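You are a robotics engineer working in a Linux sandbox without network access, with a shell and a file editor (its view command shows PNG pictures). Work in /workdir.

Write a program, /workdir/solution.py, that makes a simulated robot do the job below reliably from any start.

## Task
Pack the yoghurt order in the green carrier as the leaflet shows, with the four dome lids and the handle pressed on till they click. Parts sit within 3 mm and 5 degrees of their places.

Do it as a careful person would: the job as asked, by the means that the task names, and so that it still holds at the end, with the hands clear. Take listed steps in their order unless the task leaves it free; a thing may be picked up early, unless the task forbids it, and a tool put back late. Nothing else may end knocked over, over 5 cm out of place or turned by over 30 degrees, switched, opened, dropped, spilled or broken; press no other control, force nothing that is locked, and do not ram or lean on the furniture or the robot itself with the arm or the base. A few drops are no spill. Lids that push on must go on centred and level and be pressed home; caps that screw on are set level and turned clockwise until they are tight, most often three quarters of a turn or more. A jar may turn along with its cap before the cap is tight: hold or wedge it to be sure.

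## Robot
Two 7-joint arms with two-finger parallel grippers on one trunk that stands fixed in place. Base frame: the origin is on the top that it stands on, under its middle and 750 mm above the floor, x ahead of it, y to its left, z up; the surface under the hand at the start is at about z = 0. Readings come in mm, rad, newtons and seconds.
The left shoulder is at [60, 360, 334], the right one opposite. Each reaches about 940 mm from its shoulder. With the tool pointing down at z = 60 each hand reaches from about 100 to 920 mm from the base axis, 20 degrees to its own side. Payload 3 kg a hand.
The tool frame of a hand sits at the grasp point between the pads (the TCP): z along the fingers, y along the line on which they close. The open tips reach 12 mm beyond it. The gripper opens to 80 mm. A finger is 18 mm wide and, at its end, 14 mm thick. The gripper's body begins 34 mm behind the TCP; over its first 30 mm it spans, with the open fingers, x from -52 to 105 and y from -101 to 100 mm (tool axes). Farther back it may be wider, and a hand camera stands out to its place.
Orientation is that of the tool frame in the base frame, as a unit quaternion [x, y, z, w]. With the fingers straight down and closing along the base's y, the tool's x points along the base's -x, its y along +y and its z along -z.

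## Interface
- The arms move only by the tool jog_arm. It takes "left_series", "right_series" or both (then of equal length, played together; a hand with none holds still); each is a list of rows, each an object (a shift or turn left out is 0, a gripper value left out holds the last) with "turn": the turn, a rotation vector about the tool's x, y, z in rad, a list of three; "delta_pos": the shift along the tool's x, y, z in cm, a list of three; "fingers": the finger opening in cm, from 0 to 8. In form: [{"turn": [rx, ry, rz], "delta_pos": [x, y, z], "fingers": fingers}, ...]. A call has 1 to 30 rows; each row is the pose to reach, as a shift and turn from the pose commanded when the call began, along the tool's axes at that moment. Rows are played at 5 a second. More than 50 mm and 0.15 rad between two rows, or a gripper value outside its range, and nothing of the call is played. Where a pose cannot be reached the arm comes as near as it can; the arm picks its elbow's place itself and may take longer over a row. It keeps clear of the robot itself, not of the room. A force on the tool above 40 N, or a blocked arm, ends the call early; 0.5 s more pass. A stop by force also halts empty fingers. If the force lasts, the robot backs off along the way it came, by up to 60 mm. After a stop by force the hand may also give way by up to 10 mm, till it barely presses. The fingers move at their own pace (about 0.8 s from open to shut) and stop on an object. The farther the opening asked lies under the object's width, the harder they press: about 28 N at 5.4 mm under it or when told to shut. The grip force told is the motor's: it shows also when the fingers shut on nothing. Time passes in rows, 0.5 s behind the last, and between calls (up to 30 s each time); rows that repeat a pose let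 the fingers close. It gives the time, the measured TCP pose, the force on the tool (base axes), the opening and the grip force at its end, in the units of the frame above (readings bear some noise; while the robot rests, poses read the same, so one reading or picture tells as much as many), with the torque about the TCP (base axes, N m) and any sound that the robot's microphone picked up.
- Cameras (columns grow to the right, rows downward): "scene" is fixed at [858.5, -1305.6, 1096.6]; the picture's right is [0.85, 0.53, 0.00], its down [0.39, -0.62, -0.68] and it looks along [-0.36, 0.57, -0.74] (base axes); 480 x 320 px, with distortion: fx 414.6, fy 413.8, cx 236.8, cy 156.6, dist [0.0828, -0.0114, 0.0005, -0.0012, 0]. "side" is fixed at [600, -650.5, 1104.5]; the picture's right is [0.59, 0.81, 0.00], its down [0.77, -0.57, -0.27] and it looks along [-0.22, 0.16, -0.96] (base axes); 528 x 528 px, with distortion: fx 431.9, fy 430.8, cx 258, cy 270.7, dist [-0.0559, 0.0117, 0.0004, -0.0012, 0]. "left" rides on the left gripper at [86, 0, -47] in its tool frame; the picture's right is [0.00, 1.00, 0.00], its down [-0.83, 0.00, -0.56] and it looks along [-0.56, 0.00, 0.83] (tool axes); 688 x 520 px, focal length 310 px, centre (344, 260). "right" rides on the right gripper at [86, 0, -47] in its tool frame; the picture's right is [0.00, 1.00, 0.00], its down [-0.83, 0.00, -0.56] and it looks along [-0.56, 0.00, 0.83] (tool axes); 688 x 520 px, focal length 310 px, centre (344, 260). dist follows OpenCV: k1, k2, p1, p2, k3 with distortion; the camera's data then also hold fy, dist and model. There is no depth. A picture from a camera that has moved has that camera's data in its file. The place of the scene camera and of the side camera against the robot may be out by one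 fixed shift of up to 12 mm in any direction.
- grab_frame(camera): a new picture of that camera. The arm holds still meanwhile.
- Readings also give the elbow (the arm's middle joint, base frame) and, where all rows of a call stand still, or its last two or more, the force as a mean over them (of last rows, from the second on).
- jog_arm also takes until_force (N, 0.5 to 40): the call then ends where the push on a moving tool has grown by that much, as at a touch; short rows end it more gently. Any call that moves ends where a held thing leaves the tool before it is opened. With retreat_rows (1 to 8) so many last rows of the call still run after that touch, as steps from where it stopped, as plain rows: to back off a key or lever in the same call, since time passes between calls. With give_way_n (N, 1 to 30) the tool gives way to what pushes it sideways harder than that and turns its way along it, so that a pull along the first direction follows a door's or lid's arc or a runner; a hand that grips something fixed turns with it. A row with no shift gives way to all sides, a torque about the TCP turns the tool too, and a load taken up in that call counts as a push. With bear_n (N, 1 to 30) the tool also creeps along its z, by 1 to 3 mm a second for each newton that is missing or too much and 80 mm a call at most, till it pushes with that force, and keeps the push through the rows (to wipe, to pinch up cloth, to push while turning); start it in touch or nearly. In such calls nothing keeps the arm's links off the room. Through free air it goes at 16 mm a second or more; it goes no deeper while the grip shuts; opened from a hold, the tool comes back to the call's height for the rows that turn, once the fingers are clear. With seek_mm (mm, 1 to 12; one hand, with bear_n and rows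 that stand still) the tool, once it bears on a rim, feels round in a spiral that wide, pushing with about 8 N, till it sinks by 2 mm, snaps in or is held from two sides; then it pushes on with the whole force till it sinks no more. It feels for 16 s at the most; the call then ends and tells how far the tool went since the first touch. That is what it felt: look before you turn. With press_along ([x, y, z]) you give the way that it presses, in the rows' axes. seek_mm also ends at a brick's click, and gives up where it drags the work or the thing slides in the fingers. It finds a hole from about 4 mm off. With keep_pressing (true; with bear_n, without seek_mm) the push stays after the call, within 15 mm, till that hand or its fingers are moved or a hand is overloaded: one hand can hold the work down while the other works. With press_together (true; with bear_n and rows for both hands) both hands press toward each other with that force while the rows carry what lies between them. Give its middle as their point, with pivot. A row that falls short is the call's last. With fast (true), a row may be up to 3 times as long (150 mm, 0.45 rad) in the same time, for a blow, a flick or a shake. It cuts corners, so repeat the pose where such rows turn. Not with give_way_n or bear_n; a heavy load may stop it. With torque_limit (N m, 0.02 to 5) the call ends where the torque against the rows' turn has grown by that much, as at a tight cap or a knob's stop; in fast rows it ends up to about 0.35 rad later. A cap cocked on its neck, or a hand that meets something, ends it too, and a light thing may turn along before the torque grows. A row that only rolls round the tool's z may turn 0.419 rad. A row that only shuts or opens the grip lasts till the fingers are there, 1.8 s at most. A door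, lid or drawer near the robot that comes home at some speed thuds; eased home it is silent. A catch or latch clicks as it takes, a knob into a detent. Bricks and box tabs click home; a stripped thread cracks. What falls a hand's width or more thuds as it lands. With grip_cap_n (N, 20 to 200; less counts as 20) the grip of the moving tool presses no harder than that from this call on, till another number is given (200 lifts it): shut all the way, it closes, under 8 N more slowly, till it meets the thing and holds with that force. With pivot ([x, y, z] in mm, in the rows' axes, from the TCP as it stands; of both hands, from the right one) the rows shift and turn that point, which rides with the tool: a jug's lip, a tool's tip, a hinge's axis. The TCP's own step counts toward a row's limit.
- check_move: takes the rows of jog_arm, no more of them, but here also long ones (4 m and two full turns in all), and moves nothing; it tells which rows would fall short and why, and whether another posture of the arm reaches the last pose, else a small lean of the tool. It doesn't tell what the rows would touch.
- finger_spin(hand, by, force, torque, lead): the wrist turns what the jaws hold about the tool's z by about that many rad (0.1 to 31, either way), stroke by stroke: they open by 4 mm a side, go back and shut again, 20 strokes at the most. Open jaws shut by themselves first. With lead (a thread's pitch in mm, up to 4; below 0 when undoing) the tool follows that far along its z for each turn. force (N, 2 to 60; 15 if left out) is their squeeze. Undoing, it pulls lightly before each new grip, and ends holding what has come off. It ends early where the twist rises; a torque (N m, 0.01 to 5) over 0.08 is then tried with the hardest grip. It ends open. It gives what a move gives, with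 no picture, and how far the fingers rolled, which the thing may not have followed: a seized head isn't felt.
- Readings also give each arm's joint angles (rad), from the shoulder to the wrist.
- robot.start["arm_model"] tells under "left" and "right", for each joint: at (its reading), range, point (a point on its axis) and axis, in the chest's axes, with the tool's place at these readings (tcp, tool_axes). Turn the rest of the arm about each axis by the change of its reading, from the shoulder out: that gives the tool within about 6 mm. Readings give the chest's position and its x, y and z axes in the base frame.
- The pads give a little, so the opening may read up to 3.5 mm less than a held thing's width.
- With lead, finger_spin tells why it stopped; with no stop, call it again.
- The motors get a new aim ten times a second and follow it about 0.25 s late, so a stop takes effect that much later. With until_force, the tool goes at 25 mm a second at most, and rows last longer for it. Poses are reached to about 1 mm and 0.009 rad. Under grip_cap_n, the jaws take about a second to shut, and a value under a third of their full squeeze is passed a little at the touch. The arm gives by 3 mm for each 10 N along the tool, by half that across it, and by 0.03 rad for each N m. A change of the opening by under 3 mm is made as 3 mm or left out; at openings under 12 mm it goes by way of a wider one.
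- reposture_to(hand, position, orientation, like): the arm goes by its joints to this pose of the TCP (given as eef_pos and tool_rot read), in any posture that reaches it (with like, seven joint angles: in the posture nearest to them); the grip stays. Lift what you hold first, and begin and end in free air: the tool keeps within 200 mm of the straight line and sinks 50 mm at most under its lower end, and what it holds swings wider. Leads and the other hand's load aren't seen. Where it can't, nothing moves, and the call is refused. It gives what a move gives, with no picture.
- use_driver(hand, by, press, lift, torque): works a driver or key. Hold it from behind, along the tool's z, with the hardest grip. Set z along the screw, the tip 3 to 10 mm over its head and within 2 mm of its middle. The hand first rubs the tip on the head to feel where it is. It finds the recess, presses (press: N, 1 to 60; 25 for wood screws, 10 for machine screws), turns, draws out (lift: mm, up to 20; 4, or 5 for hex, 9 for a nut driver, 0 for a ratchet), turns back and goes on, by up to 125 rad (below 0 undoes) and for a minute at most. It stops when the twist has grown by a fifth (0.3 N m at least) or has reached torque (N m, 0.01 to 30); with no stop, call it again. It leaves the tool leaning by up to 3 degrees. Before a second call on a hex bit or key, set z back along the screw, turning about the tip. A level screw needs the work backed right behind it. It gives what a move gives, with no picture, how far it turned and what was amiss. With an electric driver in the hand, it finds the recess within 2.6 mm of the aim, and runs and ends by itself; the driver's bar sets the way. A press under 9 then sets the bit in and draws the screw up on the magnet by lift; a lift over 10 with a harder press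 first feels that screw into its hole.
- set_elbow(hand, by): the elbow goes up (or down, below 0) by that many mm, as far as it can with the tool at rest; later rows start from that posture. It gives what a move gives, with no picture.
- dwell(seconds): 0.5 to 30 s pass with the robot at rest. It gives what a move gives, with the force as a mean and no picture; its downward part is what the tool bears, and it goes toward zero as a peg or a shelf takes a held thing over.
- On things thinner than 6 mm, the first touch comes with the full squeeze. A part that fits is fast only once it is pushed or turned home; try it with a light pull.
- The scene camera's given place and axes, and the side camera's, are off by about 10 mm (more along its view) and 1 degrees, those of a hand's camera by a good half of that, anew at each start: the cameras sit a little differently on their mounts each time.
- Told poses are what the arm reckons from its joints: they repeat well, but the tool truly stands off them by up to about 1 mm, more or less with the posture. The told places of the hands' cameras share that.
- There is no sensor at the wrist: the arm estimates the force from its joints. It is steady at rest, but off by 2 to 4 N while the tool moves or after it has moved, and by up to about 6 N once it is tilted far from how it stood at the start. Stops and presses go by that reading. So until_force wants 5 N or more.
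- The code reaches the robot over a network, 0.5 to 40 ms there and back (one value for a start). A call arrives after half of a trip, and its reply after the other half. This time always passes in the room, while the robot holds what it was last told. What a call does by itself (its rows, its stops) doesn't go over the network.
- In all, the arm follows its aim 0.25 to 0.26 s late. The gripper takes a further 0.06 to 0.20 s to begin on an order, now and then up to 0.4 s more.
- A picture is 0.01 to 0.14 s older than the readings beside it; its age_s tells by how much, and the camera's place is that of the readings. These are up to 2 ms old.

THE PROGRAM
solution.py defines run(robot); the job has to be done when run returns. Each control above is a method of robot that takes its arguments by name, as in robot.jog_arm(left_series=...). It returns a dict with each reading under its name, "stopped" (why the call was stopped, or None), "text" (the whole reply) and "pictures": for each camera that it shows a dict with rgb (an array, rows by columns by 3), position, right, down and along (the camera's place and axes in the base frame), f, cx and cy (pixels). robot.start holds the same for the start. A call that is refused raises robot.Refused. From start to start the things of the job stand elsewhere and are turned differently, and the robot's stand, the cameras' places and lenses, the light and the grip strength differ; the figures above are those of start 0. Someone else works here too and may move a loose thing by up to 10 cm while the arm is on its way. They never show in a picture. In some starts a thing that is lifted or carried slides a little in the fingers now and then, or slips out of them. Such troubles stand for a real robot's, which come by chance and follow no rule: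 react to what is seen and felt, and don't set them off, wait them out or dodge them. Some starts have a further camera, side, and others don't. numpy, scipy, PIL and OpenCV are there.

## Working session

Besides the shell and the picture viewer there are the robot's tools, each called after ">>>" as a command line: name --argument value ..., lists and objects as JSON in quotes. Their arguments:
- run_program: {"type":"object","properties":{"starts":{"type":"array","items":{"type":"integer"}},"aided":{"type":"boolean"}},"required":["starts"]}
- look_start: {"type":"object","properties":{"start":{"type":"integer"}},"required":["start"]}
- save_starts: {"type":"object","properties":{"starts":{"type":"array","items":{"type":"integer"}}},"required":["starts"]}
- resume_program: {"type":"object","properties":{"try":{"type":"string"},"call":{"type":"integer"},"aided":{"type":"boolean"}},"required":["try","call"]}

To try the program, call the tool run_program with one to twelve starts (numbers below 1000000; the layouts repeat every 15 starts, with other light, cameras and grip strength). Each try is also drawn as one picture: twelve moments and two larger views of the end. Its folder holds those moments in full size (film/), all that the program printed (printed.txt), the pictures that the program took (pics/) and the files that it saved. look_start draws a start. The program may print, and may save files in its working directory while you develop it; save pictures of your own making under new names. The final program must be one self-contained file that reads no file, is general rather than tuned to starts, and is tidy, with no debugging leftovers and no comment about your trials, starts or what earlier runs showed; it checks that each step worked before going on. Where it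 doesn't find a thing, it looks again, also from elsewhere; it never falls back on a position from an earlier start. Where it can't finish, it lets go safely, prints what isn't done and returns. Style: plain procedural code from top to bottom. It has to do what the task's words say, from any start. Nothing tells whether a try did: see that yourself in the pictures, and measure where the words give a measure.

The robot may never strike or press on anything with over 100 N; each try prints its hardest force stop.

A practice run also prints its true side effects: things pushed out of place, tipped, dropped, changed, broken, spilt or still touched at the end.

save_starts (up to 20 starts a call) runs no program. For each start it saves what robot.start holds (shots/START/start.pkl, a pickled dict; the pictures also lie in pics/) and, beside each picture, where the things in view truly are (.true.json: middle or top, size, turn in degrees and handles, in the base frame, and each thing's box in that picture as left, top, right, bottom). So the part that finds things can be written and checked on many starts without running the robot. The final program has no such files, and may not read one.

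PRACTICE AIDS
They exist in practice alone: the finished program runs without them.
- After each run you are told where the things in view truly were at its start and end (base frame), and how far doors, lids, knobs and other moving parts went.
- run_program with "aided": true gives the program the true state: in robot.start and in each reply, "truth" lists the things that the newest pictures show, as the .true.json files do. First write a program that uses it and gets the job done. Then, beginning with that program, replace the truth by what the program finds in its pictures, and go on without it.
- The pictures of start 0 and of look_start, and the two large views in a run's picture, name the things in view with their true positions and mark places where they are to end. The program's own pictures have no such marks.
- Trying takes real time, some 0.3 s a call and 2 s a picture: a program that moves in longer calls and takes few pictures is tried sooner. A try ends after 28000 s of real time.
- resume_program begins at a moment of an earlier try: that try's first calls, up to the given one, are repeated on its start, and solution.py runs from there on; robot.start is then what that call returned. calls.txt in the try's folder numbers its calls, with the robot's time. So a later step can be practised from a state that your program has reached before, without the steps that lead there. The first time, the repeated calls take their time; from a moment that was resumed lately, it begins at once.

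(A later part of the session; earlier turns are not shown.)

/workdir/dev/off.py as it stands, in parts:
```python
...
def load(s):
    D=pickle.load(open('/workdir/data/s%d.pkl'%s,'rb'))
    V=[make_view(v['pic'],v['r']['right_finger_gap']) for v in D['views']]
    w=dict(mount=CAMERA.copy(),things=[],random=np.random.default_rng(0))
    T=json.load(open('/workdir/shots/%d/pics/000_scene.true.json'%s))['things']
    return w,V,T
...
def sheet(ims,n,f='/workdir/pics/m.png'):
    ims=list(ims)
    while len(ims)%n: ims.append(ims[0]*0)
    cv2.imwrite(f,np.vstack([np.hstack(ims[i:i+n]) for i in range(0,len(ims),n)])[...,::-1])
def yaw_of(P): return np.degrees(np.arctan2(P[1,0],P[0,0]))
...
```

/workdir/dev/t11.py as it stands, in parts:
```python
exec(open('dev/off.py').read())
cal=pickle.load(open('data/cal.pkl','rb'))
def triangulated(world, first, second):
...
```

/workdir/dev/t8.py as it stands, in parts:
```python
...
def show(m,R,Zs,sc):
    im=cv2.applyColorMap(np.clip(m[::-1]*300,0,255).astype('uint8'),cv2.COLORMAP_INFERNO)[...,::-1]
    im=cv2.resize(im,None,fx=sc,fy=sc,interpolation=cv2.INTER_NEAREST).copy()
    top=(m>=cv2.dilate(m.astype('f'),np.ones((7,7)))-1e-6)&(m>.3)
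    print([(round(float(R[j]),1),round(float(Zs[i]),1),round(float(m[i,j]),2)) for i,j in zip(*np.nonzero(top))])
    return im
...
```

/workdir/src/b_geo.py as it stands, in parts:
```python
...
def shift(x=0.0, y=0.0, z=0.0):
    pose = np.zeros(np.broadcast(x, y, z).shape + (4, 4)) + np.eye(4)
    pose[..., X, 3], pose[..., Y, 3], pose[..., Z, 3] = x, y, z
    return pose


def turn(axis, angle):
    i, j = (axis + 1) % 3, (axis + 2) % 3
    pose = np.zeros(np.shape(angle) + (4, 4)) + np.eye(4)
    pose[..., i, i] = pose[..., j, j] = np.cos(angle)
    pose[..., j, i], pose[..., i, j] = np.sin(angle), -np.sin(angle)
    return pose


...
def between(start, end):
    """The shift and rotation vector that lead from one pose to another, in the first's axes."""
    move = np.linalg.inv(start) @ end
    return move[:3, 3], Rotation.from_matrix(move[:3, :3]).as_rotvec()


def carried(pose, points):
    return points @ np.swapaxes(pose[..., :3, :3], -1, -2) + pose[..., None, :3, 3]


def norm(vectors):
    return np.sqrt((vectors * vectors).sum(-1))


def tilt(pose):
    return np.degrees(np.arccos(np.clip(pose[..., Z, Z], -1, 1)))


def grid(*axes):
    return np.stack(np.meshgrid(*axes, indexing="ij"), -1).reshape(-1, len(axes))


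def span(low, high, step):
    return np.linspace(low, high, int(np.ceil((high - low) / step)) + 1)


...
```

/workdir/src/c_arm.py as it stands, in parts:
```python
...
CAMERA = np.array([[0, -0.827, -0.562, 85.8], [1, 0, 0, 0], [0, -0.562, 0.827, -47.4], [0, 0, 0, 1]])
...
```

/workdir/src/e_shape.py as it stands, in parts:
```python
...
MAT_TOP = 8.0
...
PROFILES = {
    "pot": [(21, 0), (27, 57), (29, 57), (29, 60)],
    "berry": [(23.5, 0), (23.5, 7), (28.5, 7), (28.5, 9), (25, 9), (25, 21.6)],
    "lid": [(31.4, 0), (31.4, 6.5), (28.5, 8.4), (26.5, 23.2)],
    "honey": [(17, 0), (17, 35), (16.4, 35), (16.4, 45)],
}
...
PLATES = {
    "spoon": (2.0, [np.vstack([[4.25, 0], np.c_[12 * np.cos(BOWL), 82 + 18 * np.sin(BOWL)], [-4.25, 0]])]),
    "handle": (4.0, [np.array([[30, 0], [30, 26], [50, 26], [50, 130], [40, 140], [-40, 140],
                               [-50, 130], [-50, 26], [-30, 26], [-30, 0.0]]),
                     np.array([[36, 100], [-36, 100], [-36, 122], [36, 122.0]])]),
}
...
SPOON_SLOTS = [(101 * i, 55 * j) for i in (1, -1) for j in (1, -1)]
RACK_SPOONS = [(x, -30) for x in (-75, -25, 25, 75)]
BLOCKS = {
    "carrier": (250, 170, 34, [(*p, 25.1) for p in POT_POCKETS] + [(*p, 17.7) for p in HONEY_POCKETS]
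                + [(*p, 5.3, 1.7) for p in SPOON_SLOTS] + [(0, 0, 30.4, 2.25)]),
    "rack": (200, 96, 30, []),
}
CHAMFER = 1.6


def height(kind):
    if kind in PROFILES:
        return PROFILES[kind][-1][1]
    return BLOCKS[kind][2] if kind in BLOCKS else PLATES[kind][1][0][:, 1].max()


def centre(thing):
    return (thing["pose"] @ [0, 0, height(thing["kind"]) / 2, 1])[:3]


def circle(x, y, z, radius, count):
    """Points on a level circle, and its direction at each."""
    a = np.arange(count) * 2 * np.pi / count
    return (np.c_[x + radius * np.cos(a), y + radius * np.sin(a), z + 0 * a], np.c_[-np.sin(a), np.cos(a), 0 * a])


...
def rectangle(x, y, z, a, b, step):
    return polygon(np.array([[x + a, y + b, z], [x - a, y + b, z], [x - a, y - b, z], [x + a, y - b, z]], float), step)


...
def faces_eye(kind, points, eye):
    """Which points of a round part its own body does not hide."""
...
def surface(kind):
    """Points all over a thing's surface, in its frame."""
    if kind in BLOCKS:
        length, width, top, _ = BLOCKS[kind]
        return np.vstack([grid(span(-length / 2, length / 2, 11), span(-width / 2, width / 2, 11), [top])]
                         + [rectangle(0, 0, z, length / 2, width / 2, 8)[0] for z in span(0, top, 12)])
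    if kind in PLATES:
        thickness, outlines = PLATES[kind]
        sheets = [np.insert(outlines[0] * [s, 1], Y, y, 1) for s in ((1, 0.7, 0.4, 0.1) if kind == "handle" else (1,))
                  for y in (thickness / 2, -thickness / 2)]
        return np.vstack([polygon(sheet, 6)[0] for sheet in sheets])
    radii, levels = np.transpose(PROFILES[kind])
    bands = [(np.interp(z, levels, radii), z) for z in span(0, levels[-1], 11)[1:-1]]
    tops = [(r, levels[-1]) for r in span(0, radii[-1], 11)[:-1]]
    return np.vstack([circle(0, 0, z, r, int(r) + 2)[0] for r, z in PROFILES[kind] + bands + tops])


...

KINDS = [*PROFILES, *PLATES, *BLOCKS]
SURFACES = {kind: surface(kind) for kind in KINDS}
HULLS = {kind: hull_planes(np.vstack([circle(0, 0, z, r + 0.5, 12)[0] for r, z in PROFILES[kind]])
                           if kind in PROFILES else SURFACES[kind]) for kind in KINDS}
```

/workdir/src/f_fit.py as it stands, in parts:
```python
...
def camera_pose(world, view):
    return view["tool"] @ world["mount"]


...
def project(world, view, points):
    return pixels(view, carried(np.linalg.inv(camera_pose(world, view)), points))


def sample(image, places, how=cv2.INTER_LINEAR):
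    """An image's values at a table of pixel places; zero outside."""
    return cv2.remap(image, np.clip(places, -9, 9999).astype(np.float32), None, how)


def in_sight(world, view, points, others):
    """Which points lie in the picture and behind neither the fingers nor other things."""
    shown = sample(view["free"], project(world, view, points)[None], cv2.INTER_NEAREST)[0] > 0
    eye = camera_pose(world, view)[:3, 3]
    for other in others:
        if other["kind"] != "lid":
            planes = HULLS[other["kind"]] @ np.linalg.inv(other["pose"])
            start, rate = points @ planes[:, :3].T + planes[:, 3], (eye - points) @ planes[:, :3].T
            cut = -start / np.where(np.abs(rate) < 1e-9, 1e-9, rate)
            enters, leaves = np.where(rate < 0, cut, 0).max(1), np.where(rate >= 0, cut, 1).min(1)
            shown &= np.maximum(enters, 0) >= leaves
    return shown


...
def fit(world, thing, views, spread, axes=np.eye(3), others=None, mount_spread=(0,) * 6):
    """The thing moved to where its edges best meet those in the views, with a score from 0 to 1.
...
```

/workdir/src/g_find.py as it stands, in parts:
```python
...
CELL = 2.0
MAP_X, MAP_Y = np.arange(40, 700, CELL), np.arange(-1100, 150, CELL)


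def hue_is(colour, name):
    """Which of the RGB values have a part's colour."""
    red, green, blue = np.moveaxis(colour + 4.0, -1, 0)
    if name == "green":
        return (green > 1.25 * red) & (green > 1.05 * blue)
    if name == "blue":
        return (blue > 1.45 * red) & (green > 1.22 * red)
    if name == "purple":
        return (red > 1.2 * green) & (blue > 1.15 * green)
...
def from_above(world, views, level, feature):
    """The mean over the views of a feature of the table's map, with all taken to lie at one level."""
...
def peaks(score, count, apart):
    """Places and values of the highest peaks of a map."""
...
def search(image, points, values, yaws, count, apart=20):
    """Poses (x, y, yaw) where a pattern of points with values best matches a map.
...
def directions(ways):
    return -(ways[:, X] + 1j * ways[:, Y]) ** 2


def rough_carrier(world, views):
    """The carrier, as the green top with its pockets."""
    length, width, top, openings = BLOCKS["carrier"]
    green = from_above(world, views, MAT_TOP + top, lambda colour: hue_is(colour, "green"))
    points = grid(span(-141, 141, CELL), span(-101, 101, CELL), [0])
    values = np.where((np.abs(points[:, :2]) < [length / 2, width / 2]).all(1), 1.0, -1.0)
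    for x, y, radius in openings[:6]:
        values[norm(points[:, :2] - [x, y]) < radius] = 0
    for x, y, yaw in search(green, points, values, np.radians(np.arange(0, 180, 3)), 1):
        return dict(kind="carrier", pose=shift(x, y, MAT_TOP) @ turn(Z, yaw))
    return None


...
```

View /workdir/pics/m.png

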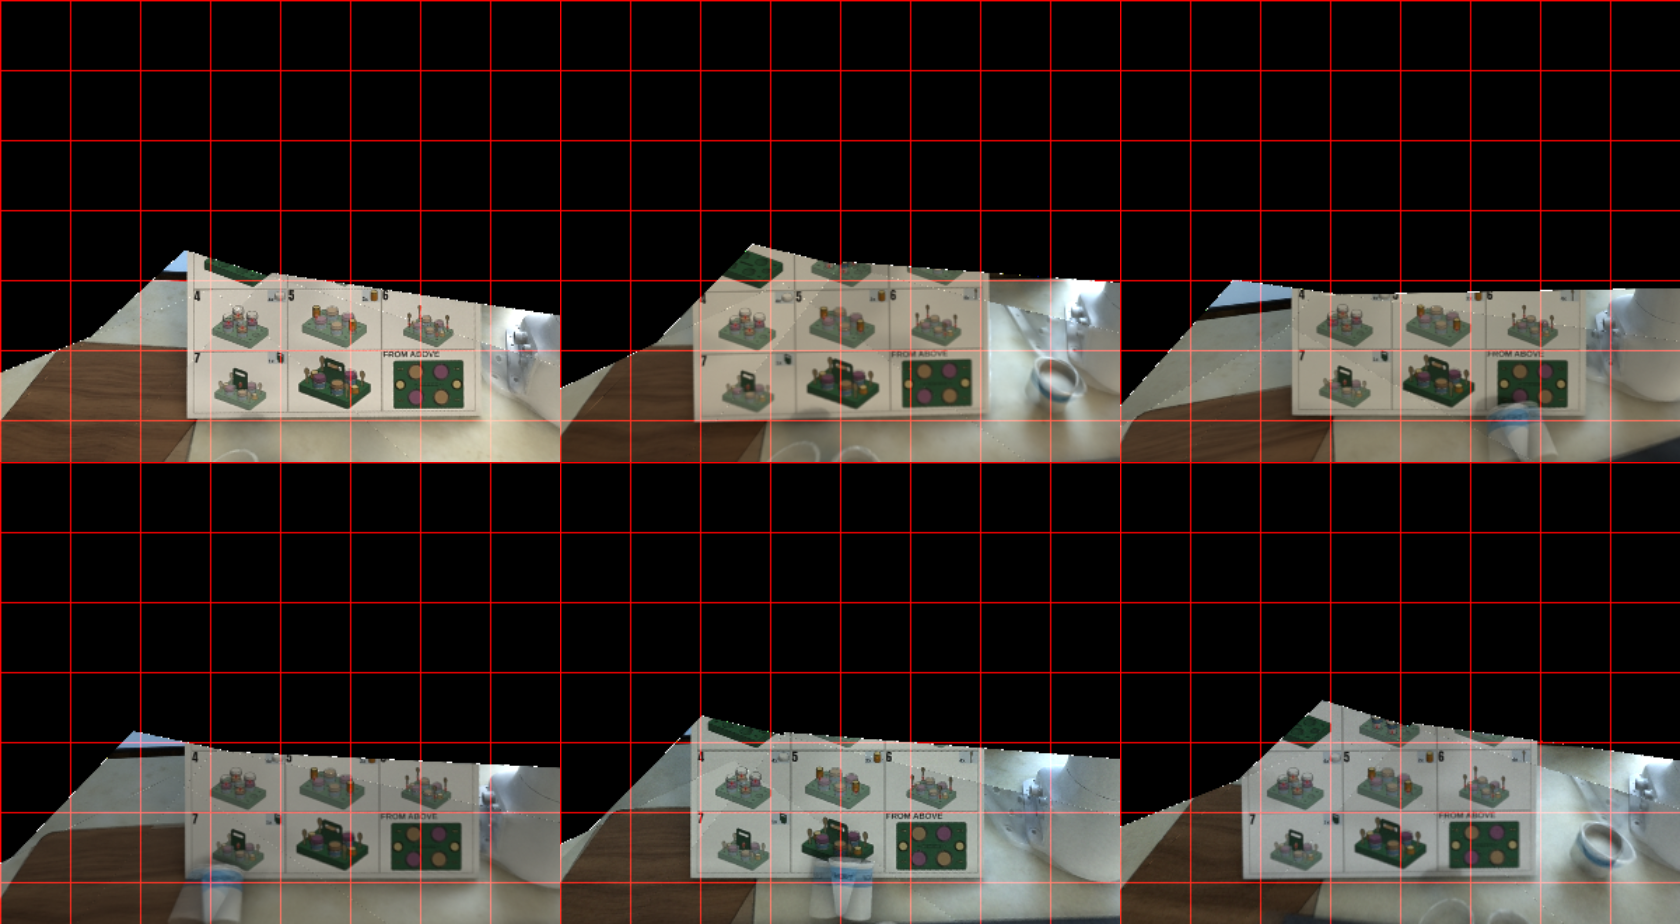

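```bash
cd /workdir; python3 - <<'EOF'
s=open('src/g_find.py').read()
i=s.index('def rough_carrier');head=s[:i]
new='''def carrier_guesses(world, views):
    """Where the map shows a green top with pockets."""
    length, width, top, openings = BLOCKS["carrier"]
    green = from_above(world, views, MAT_TOP + top, lambda colour: hue_is(colour, "green"))
    points = grid(span(-141, 141, CELL), span(-101, 101, CELL), [0])
    values = np.where((np.abs(points[:, :2]) < [length / 2, width / 2]).all(1), 1.0, -1.0)
    for x, y, radius in openings[:6]:
        values[norm(points[:, :2] - [x, y]) < radius] = 0
    return [shift(x, y, MAT_TOP) @ turn(Z, yaw) for x, y, yaw in search(green, points, values, YAWS, 1)]


def rack_guesses(world, views):
    length, width, top, _ = BLOCKS["rack"]
    points, ways = rectangle(0, 0, 0, length / 2, width / 2, CELL)
    image = from_above(world, views, MAT_TOP + top, edge_directions)
    return [shift(x, y, MAT_TOP) @ turn(Z, yaw) for x, y, yaw in search(image, points, directions(ways), YAWS, 8)]


def standing_guesses(world, views, kind):
    """Where the map shows a circle like the part's top."""
    radius, top = PROFILES[kind][-1]
    points, ways = circle(0, 0, 0, radius, 90)
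    image = from_above(world, views, MAT_TOP - 2 + top, edge_directions)
    return [shift(x, y, MAT_TOP - 2) for x, y, _ in search(image, points, directions(ways), [0.0], 40)]


def lying_guesses(world, views, kind):
    """Poses on its side, all round each patch of the part's colour."""
    name, circles = COLOURS[kind]
    radius, offset = np.mean(circles, 0)
    image = from_above(world, views, radius + 5, lambda colour: hue_is(colour, name))
    return [shift(x, y, radius + 5) @ turn(Z, yaw) @ turn(Y, np.radians(lean)) @ shift(z=-offset)
            for x, y, share in peaks(cv2.GaussianBlur(image, (0, 0), 4), 10, 40) if share > 0.15
            for yaw in np.arange(8) * np.pi / 4 for lean in (55, 85)]


def racked_guesses(world, kind):
    return [rack["pose"] @ turn(Z, yaw) @ shift(x, y, 4) for rack in things_of(world, "rack")
            for yaw in (0, np.pi) for x, y in RACK_SLOTS[kind]]


def guesses(world, views, kind):
    """Lists of poses that a thing may have, the likelier lists first, each with its spread."""
    if kind in BLOCKS:
        yield (carrier_guesses if kind == "carrier" else rack_guesses)(world, views), [6, 6, 2, 0, 0, 2]
    elif kind in PLATES:
        yield racked_guesses(world, kind), [1.5, 1.5, 1.5, 1.5, 1.5, 2]
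    else:
        yield standing_guesses(world, views, kind), [4, 4, 3, 9, 9, 0]
        if kind in ("pot", "honey"):
            yield lying_guesses(world, views, kind), [6, 6, 4, 10, 10, 12]


def colour_share(world, thing, views):
    """How much of the part's coloured area shows that colour in the views."""
    kind = thing["kind"]
    if kind not in COLOURS:
        return 1.0
    name, circles = COLOURS[kind]
    points = np.vstack([circle(0, 0, z, r, 24)[0] for r, z in circles])
    hits = [np.zeros(3, bool)]
    for view in views:
        eye = (np.linalg.inv(thing["pose"]) @ camera_pose(world, view))[:3, 3]
        spots = carried(thing["pose"], points)
        shown = faces_eye(kind, points, eye) & in_sight(world, view, spots, [])
        hits.append(hue_is(sample(view["colour"], project(world, view, spots)[None])[0], name)[shown])
    return np.concatenate(hits).mean()


def views_of(world, views, point, most=6):
    """The views that show a point best."""
    around = point + np.array([[0, 0, 0], [15, 15, 0], [-15, -15, 0]])
    seeing = [view for view in views if in_sight(world, view, around, []).all()]
    return sorted(seeing, key=lambda view: norm(camera_pose(world, view)[:3, 3] - point))[:most]


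def things_of(world, kind):
    return [thing for thing in world["things"] if thing["kind"] == kind]


def missing(world, kind):
    return COUNTS[kind] - len(things_of(world, kind))


def place_is_taken(world, thing):
    """Whether a known thing is in the middle of this one, or the other way round."""
    for other in world["things"]:
        for outer, inner in ((other, thing), (thing, other)):
            planes = HULLS[outer["kind"]] @ np.linalg.inv(outer["pose"])
            if (planes @ np.r_[centre(inner), 1]).max() < (0 if outer["kind"] in BLOCKS else 8):
                return True
    return False


def find_kind(world, views, kind):
    """Adds the missing things of one kind that the views show."""
    for poses, spread in guesses(world, views, kind):
        found = []
        for pose in poses:
            thing = dict(kind=kind, pose=pose)
            near = views_of(world, views, centre(thing))
            if len(near) > 1 and not place_is_taken(world, thing) and colour_share(world, thing, near) > 0.12:
                thing = fit(world, thing, near, spread)
                if thing["score"] > 0.6 * LEAST_SCORE[kind]:
                    thing = fit(world, thing, near, np.multiply(spread, 0.6))
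                    found += [thing] * int(colour_share(world, thing, near) > 0.2)
        found.sort(key=lambda thing: -thing["score"])
        trace("cands", kind, [(round(t["score"], 2), *centre(t).round().astype(int).tolist()) for t in found[:8]])
        for thing in found:
            if missing(world, kind) and thing["score"] > LEAST_SCORE[kind] and not place_is_taken(world, thing):
                world["things"].append(thing)
        if not missing(world, kind):
            return


def triangulated(world, first, second):
    """Points in space from the features that two views share."""
    sift = cv2.SIFT_create(contrastThreshold=0.02)
    (spots, marks), (other_spots, other_marks) = [
        sift.detectAndCompute(cv2.cvtColor(view["rgb"], cv2.COLOR_RGB2GRAY), view["free"]) for view in (first, second)]
    pairs = [a for a, b in cv2.BFMatcher().knnMatch(marks, other_marks, 2) if a.distance < 0.8 * b.distance]
    if not pairs:
        return np.zeros((0, 3))
    places = np.array([[spots[pair.queryIdx].pt, other_spots[pair.trainIdx].pt] for pair in pairs])
    rays = (places - first["lens"][1]) / first["lens"][0]
    cameras = [np.linalg.inv(camera_pose(world, view))[:3] for view in (first, second)]
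    points = cv2.triangulatePoints(*cameras, rays[:, 0].T, rays[:, 1].T)
    points = (points[:3] / points[3]).T
    return points[norm(project(world, first, points) - places[:, 0]) < 1]


def find_leaflet(world, views):
    """Adds the leaflet's stand, as the sloping plane with the most printed features."""
    points = np.vstack([triangulated(world, view, other) for i, view in enumerate(views) for other in views[:i][-3:]])
    points = points[(points[:, Z] > 15) & (points[:, Z] < 300) & (np.abs(points[:, X]) < 400)]
    best = []
    for yaw in np.radians(np.arange(-40, 41)):
        frame = turn(Z, yaw) @ turn(Y, LEAFLET_SLOPE)
        levels = points @ frame[:3, Z]
        for level in levels:
            on_plane = np.abs(levels - level) < 3.5
            if on_plane.sum() > len(best):
                best, foot = points[on_plane], turn(Z, yaw) @ shift(levels[on_plane].mean() / np.sin(LEAFLET_SLOPE))
    if len(best) > 15:
        along = np.sort(best @ foot[:3, Y])
        along = along[np.abs(along - np.median(along)) < 330]
        trace("leaflet", len(points), len(best), along[-1] - along[0])
        if along[-1] - along[0] > 280:
            world["things"].append(dict(kind="leaflet", pose=foot @ shift(y=(along[0] + along[-1]) / 2)))
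'''
head=head.replace('''MAP_X, MAP_Y = np.arange(40, 700, CELL), np.arange(-1100, 150, CELL)
''','''MAP_X, MAP_Y = np.arange(40, 700, CELL), np.arange(-1100, 150, CELL)
YAWS = np.radians(np.arange(0, 180, 3))
COUNTS = {"leaflet": 1, "carrier": 1, "rack": 1, "handle": 1, "spoon": 4,
          "pot": 4, "honey": 2, "berry": 2, "granola": 2, "lid": 4}
LEAST_SCORE = {"carrier": 0.4, "rack": 0.4, "handle": 0.3, "spoon": 0.2,
               "pot": 0.36, "honey": 0.28, "berry": 0.28, "granola": 0.28, "lid": 0.25}

# A part's colour, and circles (radius, height) on which it shows.
COLOURS = {"pot": ("blue", [(25.1, 37), (26.2, 48)]), "honey": ("amber", [(17.1, 8), (17.1, 27)]),
           "berry": ("purple", [(12, 21.7), (21, 21.7)]), "granola": ("brown", [(12, 21.7), (21, 21.7)])}
''')
open('src/g_find.py','w').write(head+new)
s=open('src/e_shape.py').read()
s=s.replace('RACK_SPOONS = [(x, -30) for x in (-75, -25, 25, 75)]','RACK_SLOTS = {"spoon": [(x, -30) for x in (-75, -25, 25, 75)], "handle": [(0, 30)]}')
s=s.replace('''CHAMFER = 1.6
''','''CHAMFER = 1.6

# The leaflet is on a wedge that faces along its x. Its frame is in the middle of the lower edge.
LEAFLET_SLOPE, LEAFLET_WIDTH, LEAFLET_HEIGHT = np.radians(60), 470, 285
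''')
s=s.replace('''def height(kind):
    if kind in PROFILES:
        return PROFILES[kind][-1][1]
    return BLOCKS[kind][2] if kind in BLOCKS else PLATES[kind][1][0][:, 1].max()


def centre(thing):
    return (thing["pose"] @ [0, 0, height(thing["kind"]) / 2, 1])[:3]
''','''def centre(thing):
    return (thing["pose"] @ [0, 0, HEIGHTS[thing["kind"]] / 2, 1])[:3]
''')
s=s.replace('''    """Points all over a thing's surface, in its frame."""
''','''    """Points all over a thing's surface, in its frame."""
    if kind == "leaflet":
        points = grid(span(0, 1, 0.1), span(-0.5, 0.5, 0.025), span(0, 1, 0.04))
        back, side, level = points[(points[:, X] == 0) | (np.abs(points[:, Y]) == 0.5)].T
        depth = LEAFLET_HEIGHT / np.tan(LEAFLET_SLOPE)
        return np.c_[-depth * (level + back * (1 - level)), LEAFLET_WIDTH * side, LEAFLET_HEIGHT * level]
''')
s=s.replace('''KINDS = [*PROFILES, *PLATES, *BLOCKS]
SURFACES = {kind: surface(kind) for kind in KINDS}
''','''KINDS = [*PROFILES, *PLATES, *BLOCKS, "leaflet"]
SURFACES = {kind: surface(kind) for kind in KINDS}
HEIGHTS = {kind: SURFACES[kind][:, Z].max() for kind in KINDS}
''')
open('src/e_shape.py','w').write(s)
s=open('src/f_fit.py').read()
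s=s.replace('''if other["kind"] != "lid":''','''if other["kind"] not in ("lid", "leaflet"):''')
open('src/f_fit.py','w').write(s)
EOF
cat >> dev/off.py <<'EOF'
VERB=False
def trace(*a):
    if VERB: print('   ',*a)
NAME={'pot':'yoghurt pot','berry':'berry tub','granola':'granola tub','honey':'honey portion','lid':'dome lid','spoon':'birch spoon','carrier':'pot carrier'}
def report(w,T):
    out=[]
    for kind in COUNTS:
        txt=kind[:3]+':'
        for t in things_of(w,kind):
            tr=min(T,key=lambda a:norm(centre(t)-a['centre']));d=centre(t)-tr['centre']
            txt+=' %.2f'%t.get('score',0)+('(e%.1f z%.1f t%d/%d)'%(norm(d[:2]),d[2],tilt(t['pose']),tr['tilt']) if norm(d)<12 and tr['name']==NAME.get(kind) else '[%d,%d,%.0f t%d]'%(*centre(t),tilt(t['pose'])))
        out.append(txt+' MISSING'*missing(w,kind))
    return out
EOF
cat > dev/t12.py <<'EOF'
exec(open('dev/off.py').read())
cal=pickle.load(open('data/cal.pkl','rb'))
VERB='-v' in sys.argv
for s in map(int,[a for a in sys.argv[1:] if a!='-v']):
    w,V,T=load(s);w['mount'],c=cal[s];w['things']=[c];t0=time.time()
    find_leaflet(w,V[:4])
    for kind in COUNTS:
        if missing(w,kind) and kind!='leaflet': find_kind(w,V,kind)
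    print(s,'%.0f s'%(time.time()-t0),' | '.join(report(w,T)))
    pickle.dump(dict(mount=w['mount'],things=w['things']),open('data/w%d.pkl'%s,'wb'))
EOF
(python3 dev/t12.py 0 1 2 3 4 5 6 > /tmp/a.txt 2>&1 & python3 dev/t12.py 7 8 9 10 11 12 13 14 > /tmp/b.txt 2>&1; wait); cat /tmp/a.txt /tmp/b.txt
```

```text
0 17 s lea: 0.00[137,-735,142 t0] | car: 0.77(e0.4 z-0.4 t0/0) | rac: 0.68[290,-209,23 t0] | han: 0.72[259,-209,81 t0] | spo: 0.55(e0.5 z0.8 t0/0) 0.54(e0.4 z0.6 t0/0) 0.52(e0.4 z0.4 t0/0) 0.48(e0.3 z0.9 t0/0) | pot: 0.75(e0.4 z-0.0 t0/0) 0.74(e0.4 z0.2 t0/0) 0.71(e0.6 z0.4 t0/0) 0.70(e0.6 z0.4 t0/0) | hon: 0.62(e0.5 z0.1 t0/0) 0.59(e0.8 z-0.4 t0/0) | ber: 0.53(e0.6 z-0.8 t1/0) 0.53(e0.6 z-0.4 t1/0) | gra: 0.57(e0.5 z-0.4 t0/0) MISSING | lid: 0.59[456,-599,19 t0] 0.54[405,-930,21 t6] 0.40[560,-589,19 t1] 0.32(e4.2 z6.7 t14/14)
1 18 s lea: 0.00[159,-807,142 t0] | car: 0.74(e0.5 z-0.5 t0/0) | rac: 0.67[261,-226,22 t0] | han: 0.58[230,-228,79 t1] | spo: 0.54(e0.6 z0.3 t0/0) 0.54(e0.6 z0.4 t0/0) 0.50(e0.5 z0.7 t0/0) 0.49(e0.1 z-0.2 t0/0) | pot: 0.63(e0.7 z-0.1 t0/0) 0.62(e0.4 z-0.4 t0/0) 0.62(e0.5 z-0.4 t0/0) MISSING | hon: 0.51(e0.9 z0.5 t2/0) 0.49(e0.3 z-0.0 t1/0) | ber: 0.45(e0.2 z-0.7 t1/0) 0.44(e0.6 z-0.8 t2/0) | gra: 0.57(e0.3 z-1.2 t10/13) 0.53(e0.9 z-0.4 t0/0) | lid: 0.52[371,-915,20 t0] 0.50[478,-707,19 t0] 0.46[528,-857,20 t0] 0.33(e1.5 z-0.5 t17/12)
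2 21 s lea: 0.00[79,-740,142 t0] | car: 0.76(e0.2 z-0.5 t0/0) | rac: 0.67[232,-138,23 t0] | han: 0.71[201,-139,81 t0] | spo: 0.57(e0.2 z0.4 t0/0) 0.53(e0.6 z0.6 t0/0) 0.52(e0.4 z0.8 t0/0) 0.51(e0.2 z0.6 t0/0) | pot: 0.70(e0.8 z-0.3 t0/0) 0.70(e0.7 z-0.1 t0/0) 0.67(e0.6 z-0.1 t0/0) 0.47(e0.8 z0.3 t80/82) | hon: 0.60(e0.9 z-1.2 t0/0) 0.58(e0.4 z-0.2 t0/0) | ber: 0.54(e0.8 z-1.0 t0/0) 0.46(e0.4 z-0.6 t1/0) | gra: 0.59(e0.5 z-0.2 t0/0) MISSING | lid: 0.54(e0.5 z-1.0 t0/0) 0.54[453,-705,19 t0] 0.48[344,-872,17 t10] 0.44[492,-849,19 t0]
3 27 s lea: 0.00[100,-763,142 t0] | car: 0.58(e0.3 z-0.4 t0/0) | rac: 0.58[238,-156,22 t0] | han: 0.52[208,-155,82 t0] | spo: 0.49(e1.5 z1.0 t1/0) 0.46(e1.4 z0.5 t2/0) 0.43(e0.9 z0.6 t0/0) 0.41(e0.8 z1.2 t0/0) | pot: 0.61(e1.0 z-0.3 t0/0) 0.60(e0.3 z-0.3 t0/0) 0.59(e0.4 z-0.4 t0/0) 0.57(e1.2 z-0.3 t0/0) | hon: 0.44(e1.4 z-6.2 t2/0) 0.34(e1.2 z-3.4 t87/90) | ber: 0.53(e1.0 z-1.2 t15/16) 0.43(e0.1 z-0.3 t0/0) | gra: 0.46(e0.3 z-1.1 t16/16) 0.44(e0.5 z0.6 t1/0) | lid: 0.47[356,-879,17 t0] 0.46[451,-691,19 t0] 0.43[500,-831,19 t0] 0.38(e0.7 z-0.4 t11/12)
4 22 s lea: 0.00[99,-703,142 t0] | car: 0.73(e0.5 z-0.4 t0/0) | rac: 0.67[245,-170,23 t0] | han: 0.62[215,-169,81 t0] | spo: 0.55(e0.5 z0.9 t0/0) 0.53(e1.1 z1.0 t0/0) 0.52(e0.4 z1.0 t0/0) 0.45(e0.8 z0.8 t0/0) | pot: 0.67(e1.0 z-0.0 t0/0) 0.65(e0.5 z0.3 t18/19) 0.62(e1.2 z-0.3 t0/0) 0.44(e0.3 z-0.0 t81/82) | hon: 0.54(e1.3 z0.1 t0/0) 0.51(e0.8 z0.2 t1/0) | ber: 0.50(e1.6 z-0.3 t1/0) 0.45(e0.2 z-0.1 t1/0) | gra: 0.56(e1.2 z-0.3 t0/0) 0.48(e0.4 z-0.1 t1/0) | lid: 0.52[385,-892,19 t0] 0.44[493,-754,19 t0] 0.36(e0.6 z-0.1 t12/12) 0.35[524,-851,24 t19]
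5 15 s lea: 0.00[129,-705,142 t0] | car: 0.69(e0.7 z-0.3 t0/0) | rac: 0.64[290,-210,23 t0] | han: 0.62[260,-209,81 t0] | spo: 0.50(e0.2 z1.2 t0/0) 0.47(e0.4 z1.1 t1/0) 0.41(e0.4 z0.8 t0/0) 0.38(e0.3 z0.6 t0/0) | pot: 0.64(e0.8 z-0.0 t0/0) 0.64(e1.0 z0.5 t0/0) 0.60(e0.4 z-0.2 t0/0) 0.59(e1.2 z0.7 t0/0) | hon: 0.54(e0.5 z-0.2 t1/0) 0.50(e0.7 z-1.1 t0/0) | ber: 0.46(e0.4 z-0.4 t0/0) 0.43(e1.0 z-0.7 t1/0) | gra: 0.48(e1.4 z-2.2 t15/17) 0.46(e0.4 z-0.2 t0/0) | lid: 0.56[385,-867,20 t0] 0.55(e0.5 z-0.8 t0/0) 0.32[580,-784,16 t9] MISSING
6 16 s lea: 0.00[160,-830,142 t0] | car: 0.69(e1.0 z-0.5 t0/0) | rac: 0.62[277,-212,22 t0] | han: 0.70[247,-212,80 t0] | spo: 0.59(e0.7 z0.4 t0/0) 0.57(e0.6 z0.5 t0/0) 0.46(e0.6 z0.1 t0/0) 0.45(e1.4 z0.2 t1/0) | pot: 0.67(e0.3 z-0.1 t0/0) 0.67(e1.0 z-0.3 t0/0) 0.66(e0.2 z-0.0 t0/0) 0.61(e0.8 z0.1 t0/0) | hon: 0.52(e1.1 z0.3 t1/0) 0.49(e1.0 z0.1 t1/0) | ber: 0.47(e0.9 z0.1 t14/16) MISSING | gra: 0.53(e0.5 z-0.2 t0/0) 0.45(e1.0 z-0.2 t13/15) | lid: 0.54[358,-815,20 t0] 0.51(e0.4 z-0.7 t0/0) 0.51[473,-754,19 t0] MISSING
7 28 s lea: 0.00[144,-702,142 t0] | car: 0.63(e0.9 z-0.3 t0/0) | rac: 0.59[270,-166,23 t0] | han: 0.59[239,-166,79 t0] | spo: 0.46(e0.2 z0.8 t0/0) 0.46(e0.8 z0.8 t0/0) 0.46(e0.4 z0.6 t0/0) 0.44(e0.9 z0.6 t0/0) | pot: 0.64(e0.8 z-0.4 t0/0) 0.60(e1.0 z-0.1 t0/0) 0.60(e1.0 z-0.2 t0/0) 0.56(e0.5 z0.0 t0/0) | hon: 0.51(e0.4 z-0.5 t0/0) 0.36(e1.1 z0.0 t92/90) | ber: 0.40(e0.2 z-0.7 t1/0) 0.39(e0.0 z-0.1 t1/0) | gra: 0.44(e0.9 z0.0 t0/0) 0.44(e0.6 z-1.7 t1/0) | lid: 0.50[414,-769,19 t0] 0.46(e0.7 z-1.1 t0/0) 0.46[502,-743,19 t0] MISSING
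8 17 s lea: 0.00[73,-705,142 t0] | car: 0.64(e0.9 z0.4 t0/0) | rac: 0.64[226,-161,23 t0] | han: 0.64[196,-161,83 t0] | spo: 0.51(e2.3 z-0.3 t0/0) 0.50(e1.1 z1.4 t0/0) 0.49(e0.8 z1.2 t0/0) 0.48(e1.6 z1.3 t0/0) | pot: 0.68(e1.2 z0.3 t0/0) 0.65(e1.2 z1.6 t0/0) 0.65(e1.1 z0.8 t0/0) 0.61(e0.4 z0.8 t0/0) | hon: 0.56(e1.8 z-0.5 t0/0) 0.48(e0.7 z1.7 t0/0) | ber: 0.41(e3.3 z-2.6 t2/0) 0.28(e1.6 z-2.8 t7/22) | gra: 0.49(e1.4 z0.1 t0/0) 0.48(e1.7 z-0.2 t2/0) | lid: 0.53[460,-533,21 t0] 0.51(e0.7 z0.6 t0/0) 0.45[347,-899,19 t10] 0.37[444,-895,17 t11]
9 22 s lea: 0.00[123,-734,142 t0] | car: 0.67(e1.4 z-1.1 t0/0) | rac: 0.60[239,-159,21 t0] | han: 0.65[209,-158,80 t0] | spo: 0.49(e1.7 z-0.8 t0/0) 0.48(e1.4 z-0.6 t0/0) 0.44(e1.1 z-0.6 t0/0) 0.44(e1.3 z-0.7 t0/0) | pot: 0.67(e2.4 z0.0 t0/0) 0.67(e1.9 z-0.3 t0/0) 0.63(e2.3 z-0.2 t0/0) 0.53(e0.9 z0.7 t52/52) | hon: 0.60(e2.2 z-1.4 t0/0) 0.56(e2.1 z-1.0 t0/0) | ber: 0.47(e2.5 z-3.2 t14/14) 0.45(e2.0 z-1.0 t2/0) | gra: 0.51(e1.5 z-1.4 t0/0) 0.51(e2.2 z-1.7 t0/0) | lid: 0.47[302,-899,17 t10] 0.43[443,-864,19 t0] 0.29[518,-706,21 t11] 0.27(e1.4 z-0.2 t8/11)
10 33 s lea: 0.00[75,-734,142 t0] | car: 0.74(e0.7 z-0.4 t0/0) | rac: 0.65[227,-169,23 t0] | han: MISSING | spo: 0.54(e1.6 z1.3 t0/0) 0.53(e1.3 z0.4 t0/0) 0.48(e1.5 z1.3 t0/0) 0.46(e1.9 z0.4 t0/0) | pot: 0.68(e0.4 z-0.0 t0/0) 0.62(e0.8 z-0.3 t0/0) 0.60(e0.8 z0.7 t0/0) 0.60(e0.5 z0.3 t0/0) | hon: 0.40(e2.5 z-2.4 t87/90) 0.35(e0.9 z-0.5 t86/90) | ber: 0.50(e0.8 z-1.9 t12/14) 0.50(e1.0 z-0.4 t0/0) | gra: 0.56(e1.1 z0.4 t1/0) 0.52(e1.5 z0.1 t1/0) | lid: 0.58[446,-751,19 t0] 0.55(e0.4 z-1.1 t0/0) 0.53[314,-858,19 t0] 0.37[473,-896,17 t11]
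11 17 s lea: 0.00[128,-751,142 t0] | car: 0.70(e0.3 z0.0 t0/0) | rac: 0.63[284,-192,23 t0] | han: 0.63[253,-191,79 t0] | spo: 0.51(e0.7 z1.3 t0/0) 0.50(e0.8 z1.2 t0/0) 0.46(e1.1 z1.1 t0/0) 0.44(e0.6 z0.3 t0/0) | pot: 0.66(e0.6 z0.6 t0/0) 0.64(e0.4 z0.4 t0/0) 0.56(e1.1 z0.2 t17/17) MISSING | hon: 0.59(e0.5 z0.3 t1/0) 0.50(e0.9 z2.6 t1/0) | ber: 0.48(e0.4 z-0.4 t2/0) 0.45(e0.2 z0.1 t2/0) | gra: 0.53(e0.4 z-0.3 t0/0) 0.51(e0.7 z0.0 t0/0) | lid: 0.55[447,-765,20 t0] 0.55[367,-866,20 t0] 0.50(e0.8 z-0.4 t0/0) 0.42[564,-853,18 t11]
12 18 s lea: 0.00[176,-828,142 t0] | car: 0.63(e0.2 z-0.2 t0/0) | rac: 0.58[289,-219,23 t0] | han: 0.52[258,-219,81 t0] | spo: 0.44(e0.4 z1.0 t0/0) 0.43(e0.8 z0.6 t0/0) 0.43(e1.1 z1.9 t1/0) 0.36(e0.2 z1.1 t0/0) | pot: 0.63(e0.1 z-0.1 t0/0) 0.60(e0.4 z-0.1 t0/0) 0.58(e0.4 z-0.1 t0/0) 0.45(e1.0 z0.3 t0/0) | hon: 0.46(e0.2 z0.6 t1/0) MISSING | ber: 0.45(e0.4 z-0.7 t1/0) 0.40(e0.4 z-0.7 t1/0) | gra: 0.45(e0.3 z-0.4 t0/0) 0.43(e0.5 z-0.3 t0/0) | lid: 0.47[410,-928,21 t5] 0.46(e0.6 z-0.9 t0/0) 0.44[506,-803,19 t0] 0.28[576,-905,17 t10]
13 16 s lea: 0.00[86,-687,142 t0] | car: 0.63(e0.3 z-1.7 t0/0) | rac: 0.60[237,-166,23 t0] | han: 0.73[207,-165,81 t0] | spo: 0.50(e0.5 z1.5 t0/0) 0.50(e0.7 z0.8 t0/0) 0.50(e0.6 z1.5 t0/0) 0.41(e0.6 z1.1 t0/0) | pot: 0.67(e1.7 z-4.3 t0/0) 0.63(e0.7 z-2.3 t0/0) 0.63(e1.0 z-2.9 t0/0) 0.62(e0.7 z-2.5 t0/0) | hon: 0.53(e0.4 z-0.3 t0/0) 0.48(e0.4 z0.5 t85/90) | ber: 0.59(e0.5 z-1.5 t3/0) 0.50(e0.8 z-0.5 t0/0) | gra: 0.59(e0.6 z-0.6 t13/14) 0.45(e0.4 z-1.3 t2/0) | lid: 0.57[359,-840,16 t0] 0.56[444,-677,17 t0] 0.55(e0.4 z-1.4 t0/0) 0.42[484,-898,14 t12]
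14 9 s lea: 0.00[75,-706,142 t0] | car: 0.60(e1.0 z0.1 t0/0) | rac: 0.59[205,-155,23 t0] | han: MISSING | spo: 0.60(e0.6 z0.5 t0/0) 0.54(e0.7 z0.6 t0/0) 0.44(e0.7 z1.0 t0/0) 0.43(e0.4 z0.5 t1/0) | pot: 0.56(e0.2 z0.0 t0/0) 0.52(e0.4 z-0.5 t0/0) MISSING MISSING | hon: 0.48(e1.5 z-1.7 t2/0) 0.40(e0.6 z1.3 t2/0) | ber: 0.39(e0.5 z-1.0 t2/0) 0.37(e0.6 z-0.5 t1/0) | gra: 0.47(e0.6 z0.1 t1/0) 0.44(e0.8 z0.1 t1/0) | lid: 0.42(e0.5 z-0.1 t1/0) 0.42[467,-835,18 t1] 0.41[435,-733,19 t1] 0.40[339,-853,19 t1]
```

```bash
cd /workdir; cat > dev/t13.py <<'EOF'
exec(open('dev/off.py').read())
def errs(w,V,T):
    E=[]
    for tr in T:
        if tr['name']=='yoghurt pot' and tr['tilt']<1:
            t=dict(kind='pot',pose=shift(*tr['centre'])@shift(z=-30));vs=views_of(w,V,centre(t))
            if len(vs)>1: t=fit(w,t,vs,[3,3,3,2,2,0]);E.append(centre(t)-tr['centre'])
    return np.array(E)
for s in map(int,sys.argv[1:]):
    w,V,T=load(s)
    tr=[t for t in T if 'carrier' in t['name']][0]
    e=lambda c:np.r_[c['pose'][:3,3]-[*tr['centre'][:2],8],(yaw_of(c['pose'])-tr['yaw']+90)%180-90]
    c=dict(kind='carrier',pose=carrier_guesses(w,V[:8])[0])
    c=fit(w,c,V[8:9],[8,8,6,0,0,2]);c['pose'][2,3]=8
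    for k in (1,.6,.3,.3):
        c=fit(w,c,V[2:],np.array([6,6,0,0,0,1])*k,mount_spread=np.array([4,4,7,.5,.5,.5])*k)
        a,b=between(CAMERA,w['mount'])
        if k!=.6: print(s,e(c),'%.3f %d'%(c['score'],c['points']),a,np.degrees(b))
    E=errs(w,V,T);print('     pots',E.mean(0),E.std(0))
    D=[]
    for v in V[2:]:
        c2=fit(w,c,[v],[2,2,2,0,0,.5])
        if c2['points']>120: D.append(np.r_[c2['pose'][:3,3]-c['pose'][:3,3],c2['score']])
    print('     per view rms',np.sqrt((np.array(D)**2).mean(0)))
EOF
(python3 dev/t13.py 0 3 8 > /tmp/a.txt 2>&1 & python3 dev/t13.py 9 13 14 > /tmp/b.txt 2>&1; wait); cat /tmp/a.txt /tmp/b.txt
```

```text
0 [ 0.32  0.33  0.   -0.3 ] 0.768 2931 [-1.32  2.26  4.71] [-0.58 -0.25 -0.08]
0 [ 0.32  0.33  0.   -0.3 ] 0.768 2931 [-1.32  2.25  4.71] [-0.58 -0.25 -0.08]
0 [ 0.32  0.33  0.   -0.3 ] 0.768 2931 [-1.32  2.25  4.71] [-0.58 -0.25 -0.08]
     pots [0.48 0.25 0.61] [0.13 0.04 0.13]
     per view rms [0.16 0.19 0.15 0.77]
3 [-0.11  0.27  0.   -0.43] 0.583 2803 [-6.11 -1.94 12.4 ] [-0.37 -0.07  0.26]
3 [-0.11  0.27  0.   -0.43] 0.583 2803 [-6.11 -1.96 12.4 ] [-0.37 -0.07  0.26]
3 [-0.11  0.26  0.   -0.43] 0.583 2803 [-6.13 -1.97 12.4 ] [-0.37 -0.07  0.27]
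     pots [-0.03  0.52 -0.05] [0.32 0.46 0.08]
     per view rms [0.62 0.59 0.44 0.67]
8 [ 0.18  0.81 -0.    0.29] 0.640 2925 [-6.84  4.77 -1.63] [-0.39 -0.58  0.6 ]
8 [ 0.18  0.8  -0.    0.29] 0.640 2925 [-6.85  4.78 -1.63] [-0.39 -0.58  0.6 ]
8 [0.18 0.8  0.   0.29] 0.640 2925 [-6.85  4.78 -1.63] [-0.39 -0.58  0.6 ]
     pots [0.13 0.94 0.53] [0.16 0.37 0.48]
     per view rms [0.28 0.31 0.31 0.68]
9 [1.31 0.79 0.   0.21] 0.661 2965 [ 0.46 -6.62  2.59] [ 0.52  0.12 -0.04]
9 [1.31 0.79 0.   0.22] 0.661 2965 [ 0.46 -6.62  2.59] [ 0.52  0.12 -0.04]
9 [1.3  0.8  0.   0.21] 0.661 2965 [ 0.46 -6.63  2.59] [ 0.52  0.12 -0.04]
     pots [2.25 0.7  0.76] [0.1  0.29 0.22]
     per view rms [0.37 0.55 0.73 0.71]
13 [1.01 0.43 0.   0.32] 0.625 2998 [-3.52 -2.16 -8.35] [ 0.43 -0.38 -0.33]
13 [1.02 0.43 0.   0.33] 0.625 2998 [-3.49 -2.17 -8.35] [ 0.43 -0.39 -0.33]
13 [1.02 0.43 0.   0.33] 0.625 2998 [-3.49 -2.18 -8.35] [ 0.43 -0.39 -0.33]
     pots [ 1.95 -0.25 -1.16] [0.4  0.36 0.34]
     per view rms [0.79 0.47 0.6  0.7 ]
14 [-0.87  0.42  0.    0.52] 0.600 3017 [ 0.93  1.66 -8.67] [-0.49 -1.01  0.16]
14 [-0.87  0.41  0.    0.52] 0.601 3017 [ 0.95  1.65 -8.67] [-0.49 -1.02  0.16]
14 [-0.87  0.41  0.    0.52] 0.600 3017 [ 0.95  1.64 -8.67] [-0.5  -1.02  0.16]
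     pots [ 0.04  0.15 -0.16] [0.18 0.31 0.22]
     per view rms [0.17 0.24 0.37 0.6 ]
```

```bash
cd /workdir; cat > dev/t5.py <<'EOF'
exec(open('dev/off.py').read())
out={}
for s in range(15):
    w,V,T=load(s)
    c=dict(kind='carrier',pose=carrier_guesses(w,V[:8])[0])
    c=fit(w,c,V[8:9],[8,8,6,0,0,2]);c['pose'][2,3]=8
    for k in (1,.4):
        c=fit(w,c,V[2:],np.array([6,6,0,0,0,1])*k,mount_spread=np.array([4,4,7,.5,.5,.5])*k)
    out[s]=(w['mount'],c)
pickle.dump(out,open('data/cal.pkl','wb'))
EOF
python3 dev/t5.py; cat > dev/t14.py <<'EOF'
exec(open('dev/off.py').read())
cal=pickle.load(open('data/cal.pkl','rb'))
ims=[]
for s in range(15):
    w,V,T=load(s);w['mount'],c=cal[s]
    for side in (-1,1):
        G=grid(np.arange(25,-20,-.2),side*52+np.arange(-22,22,.2));P=np.c_[9+0*G[:,0],G[:,1],G[:,0]].reshape(225,220,3)
        im=np.median([sample(v['rgb'],project(w,v,carried(v['tool'],P))) for v in V],0)
        im=(255*(im/255)**.6).astype('uint8');im[15::50,:,0]=255;im[:,10::50,0]=255;ims.append(im)
sheet(ims,8)
EOF
python3 dev/t14.py
```

```text
(no output)
```

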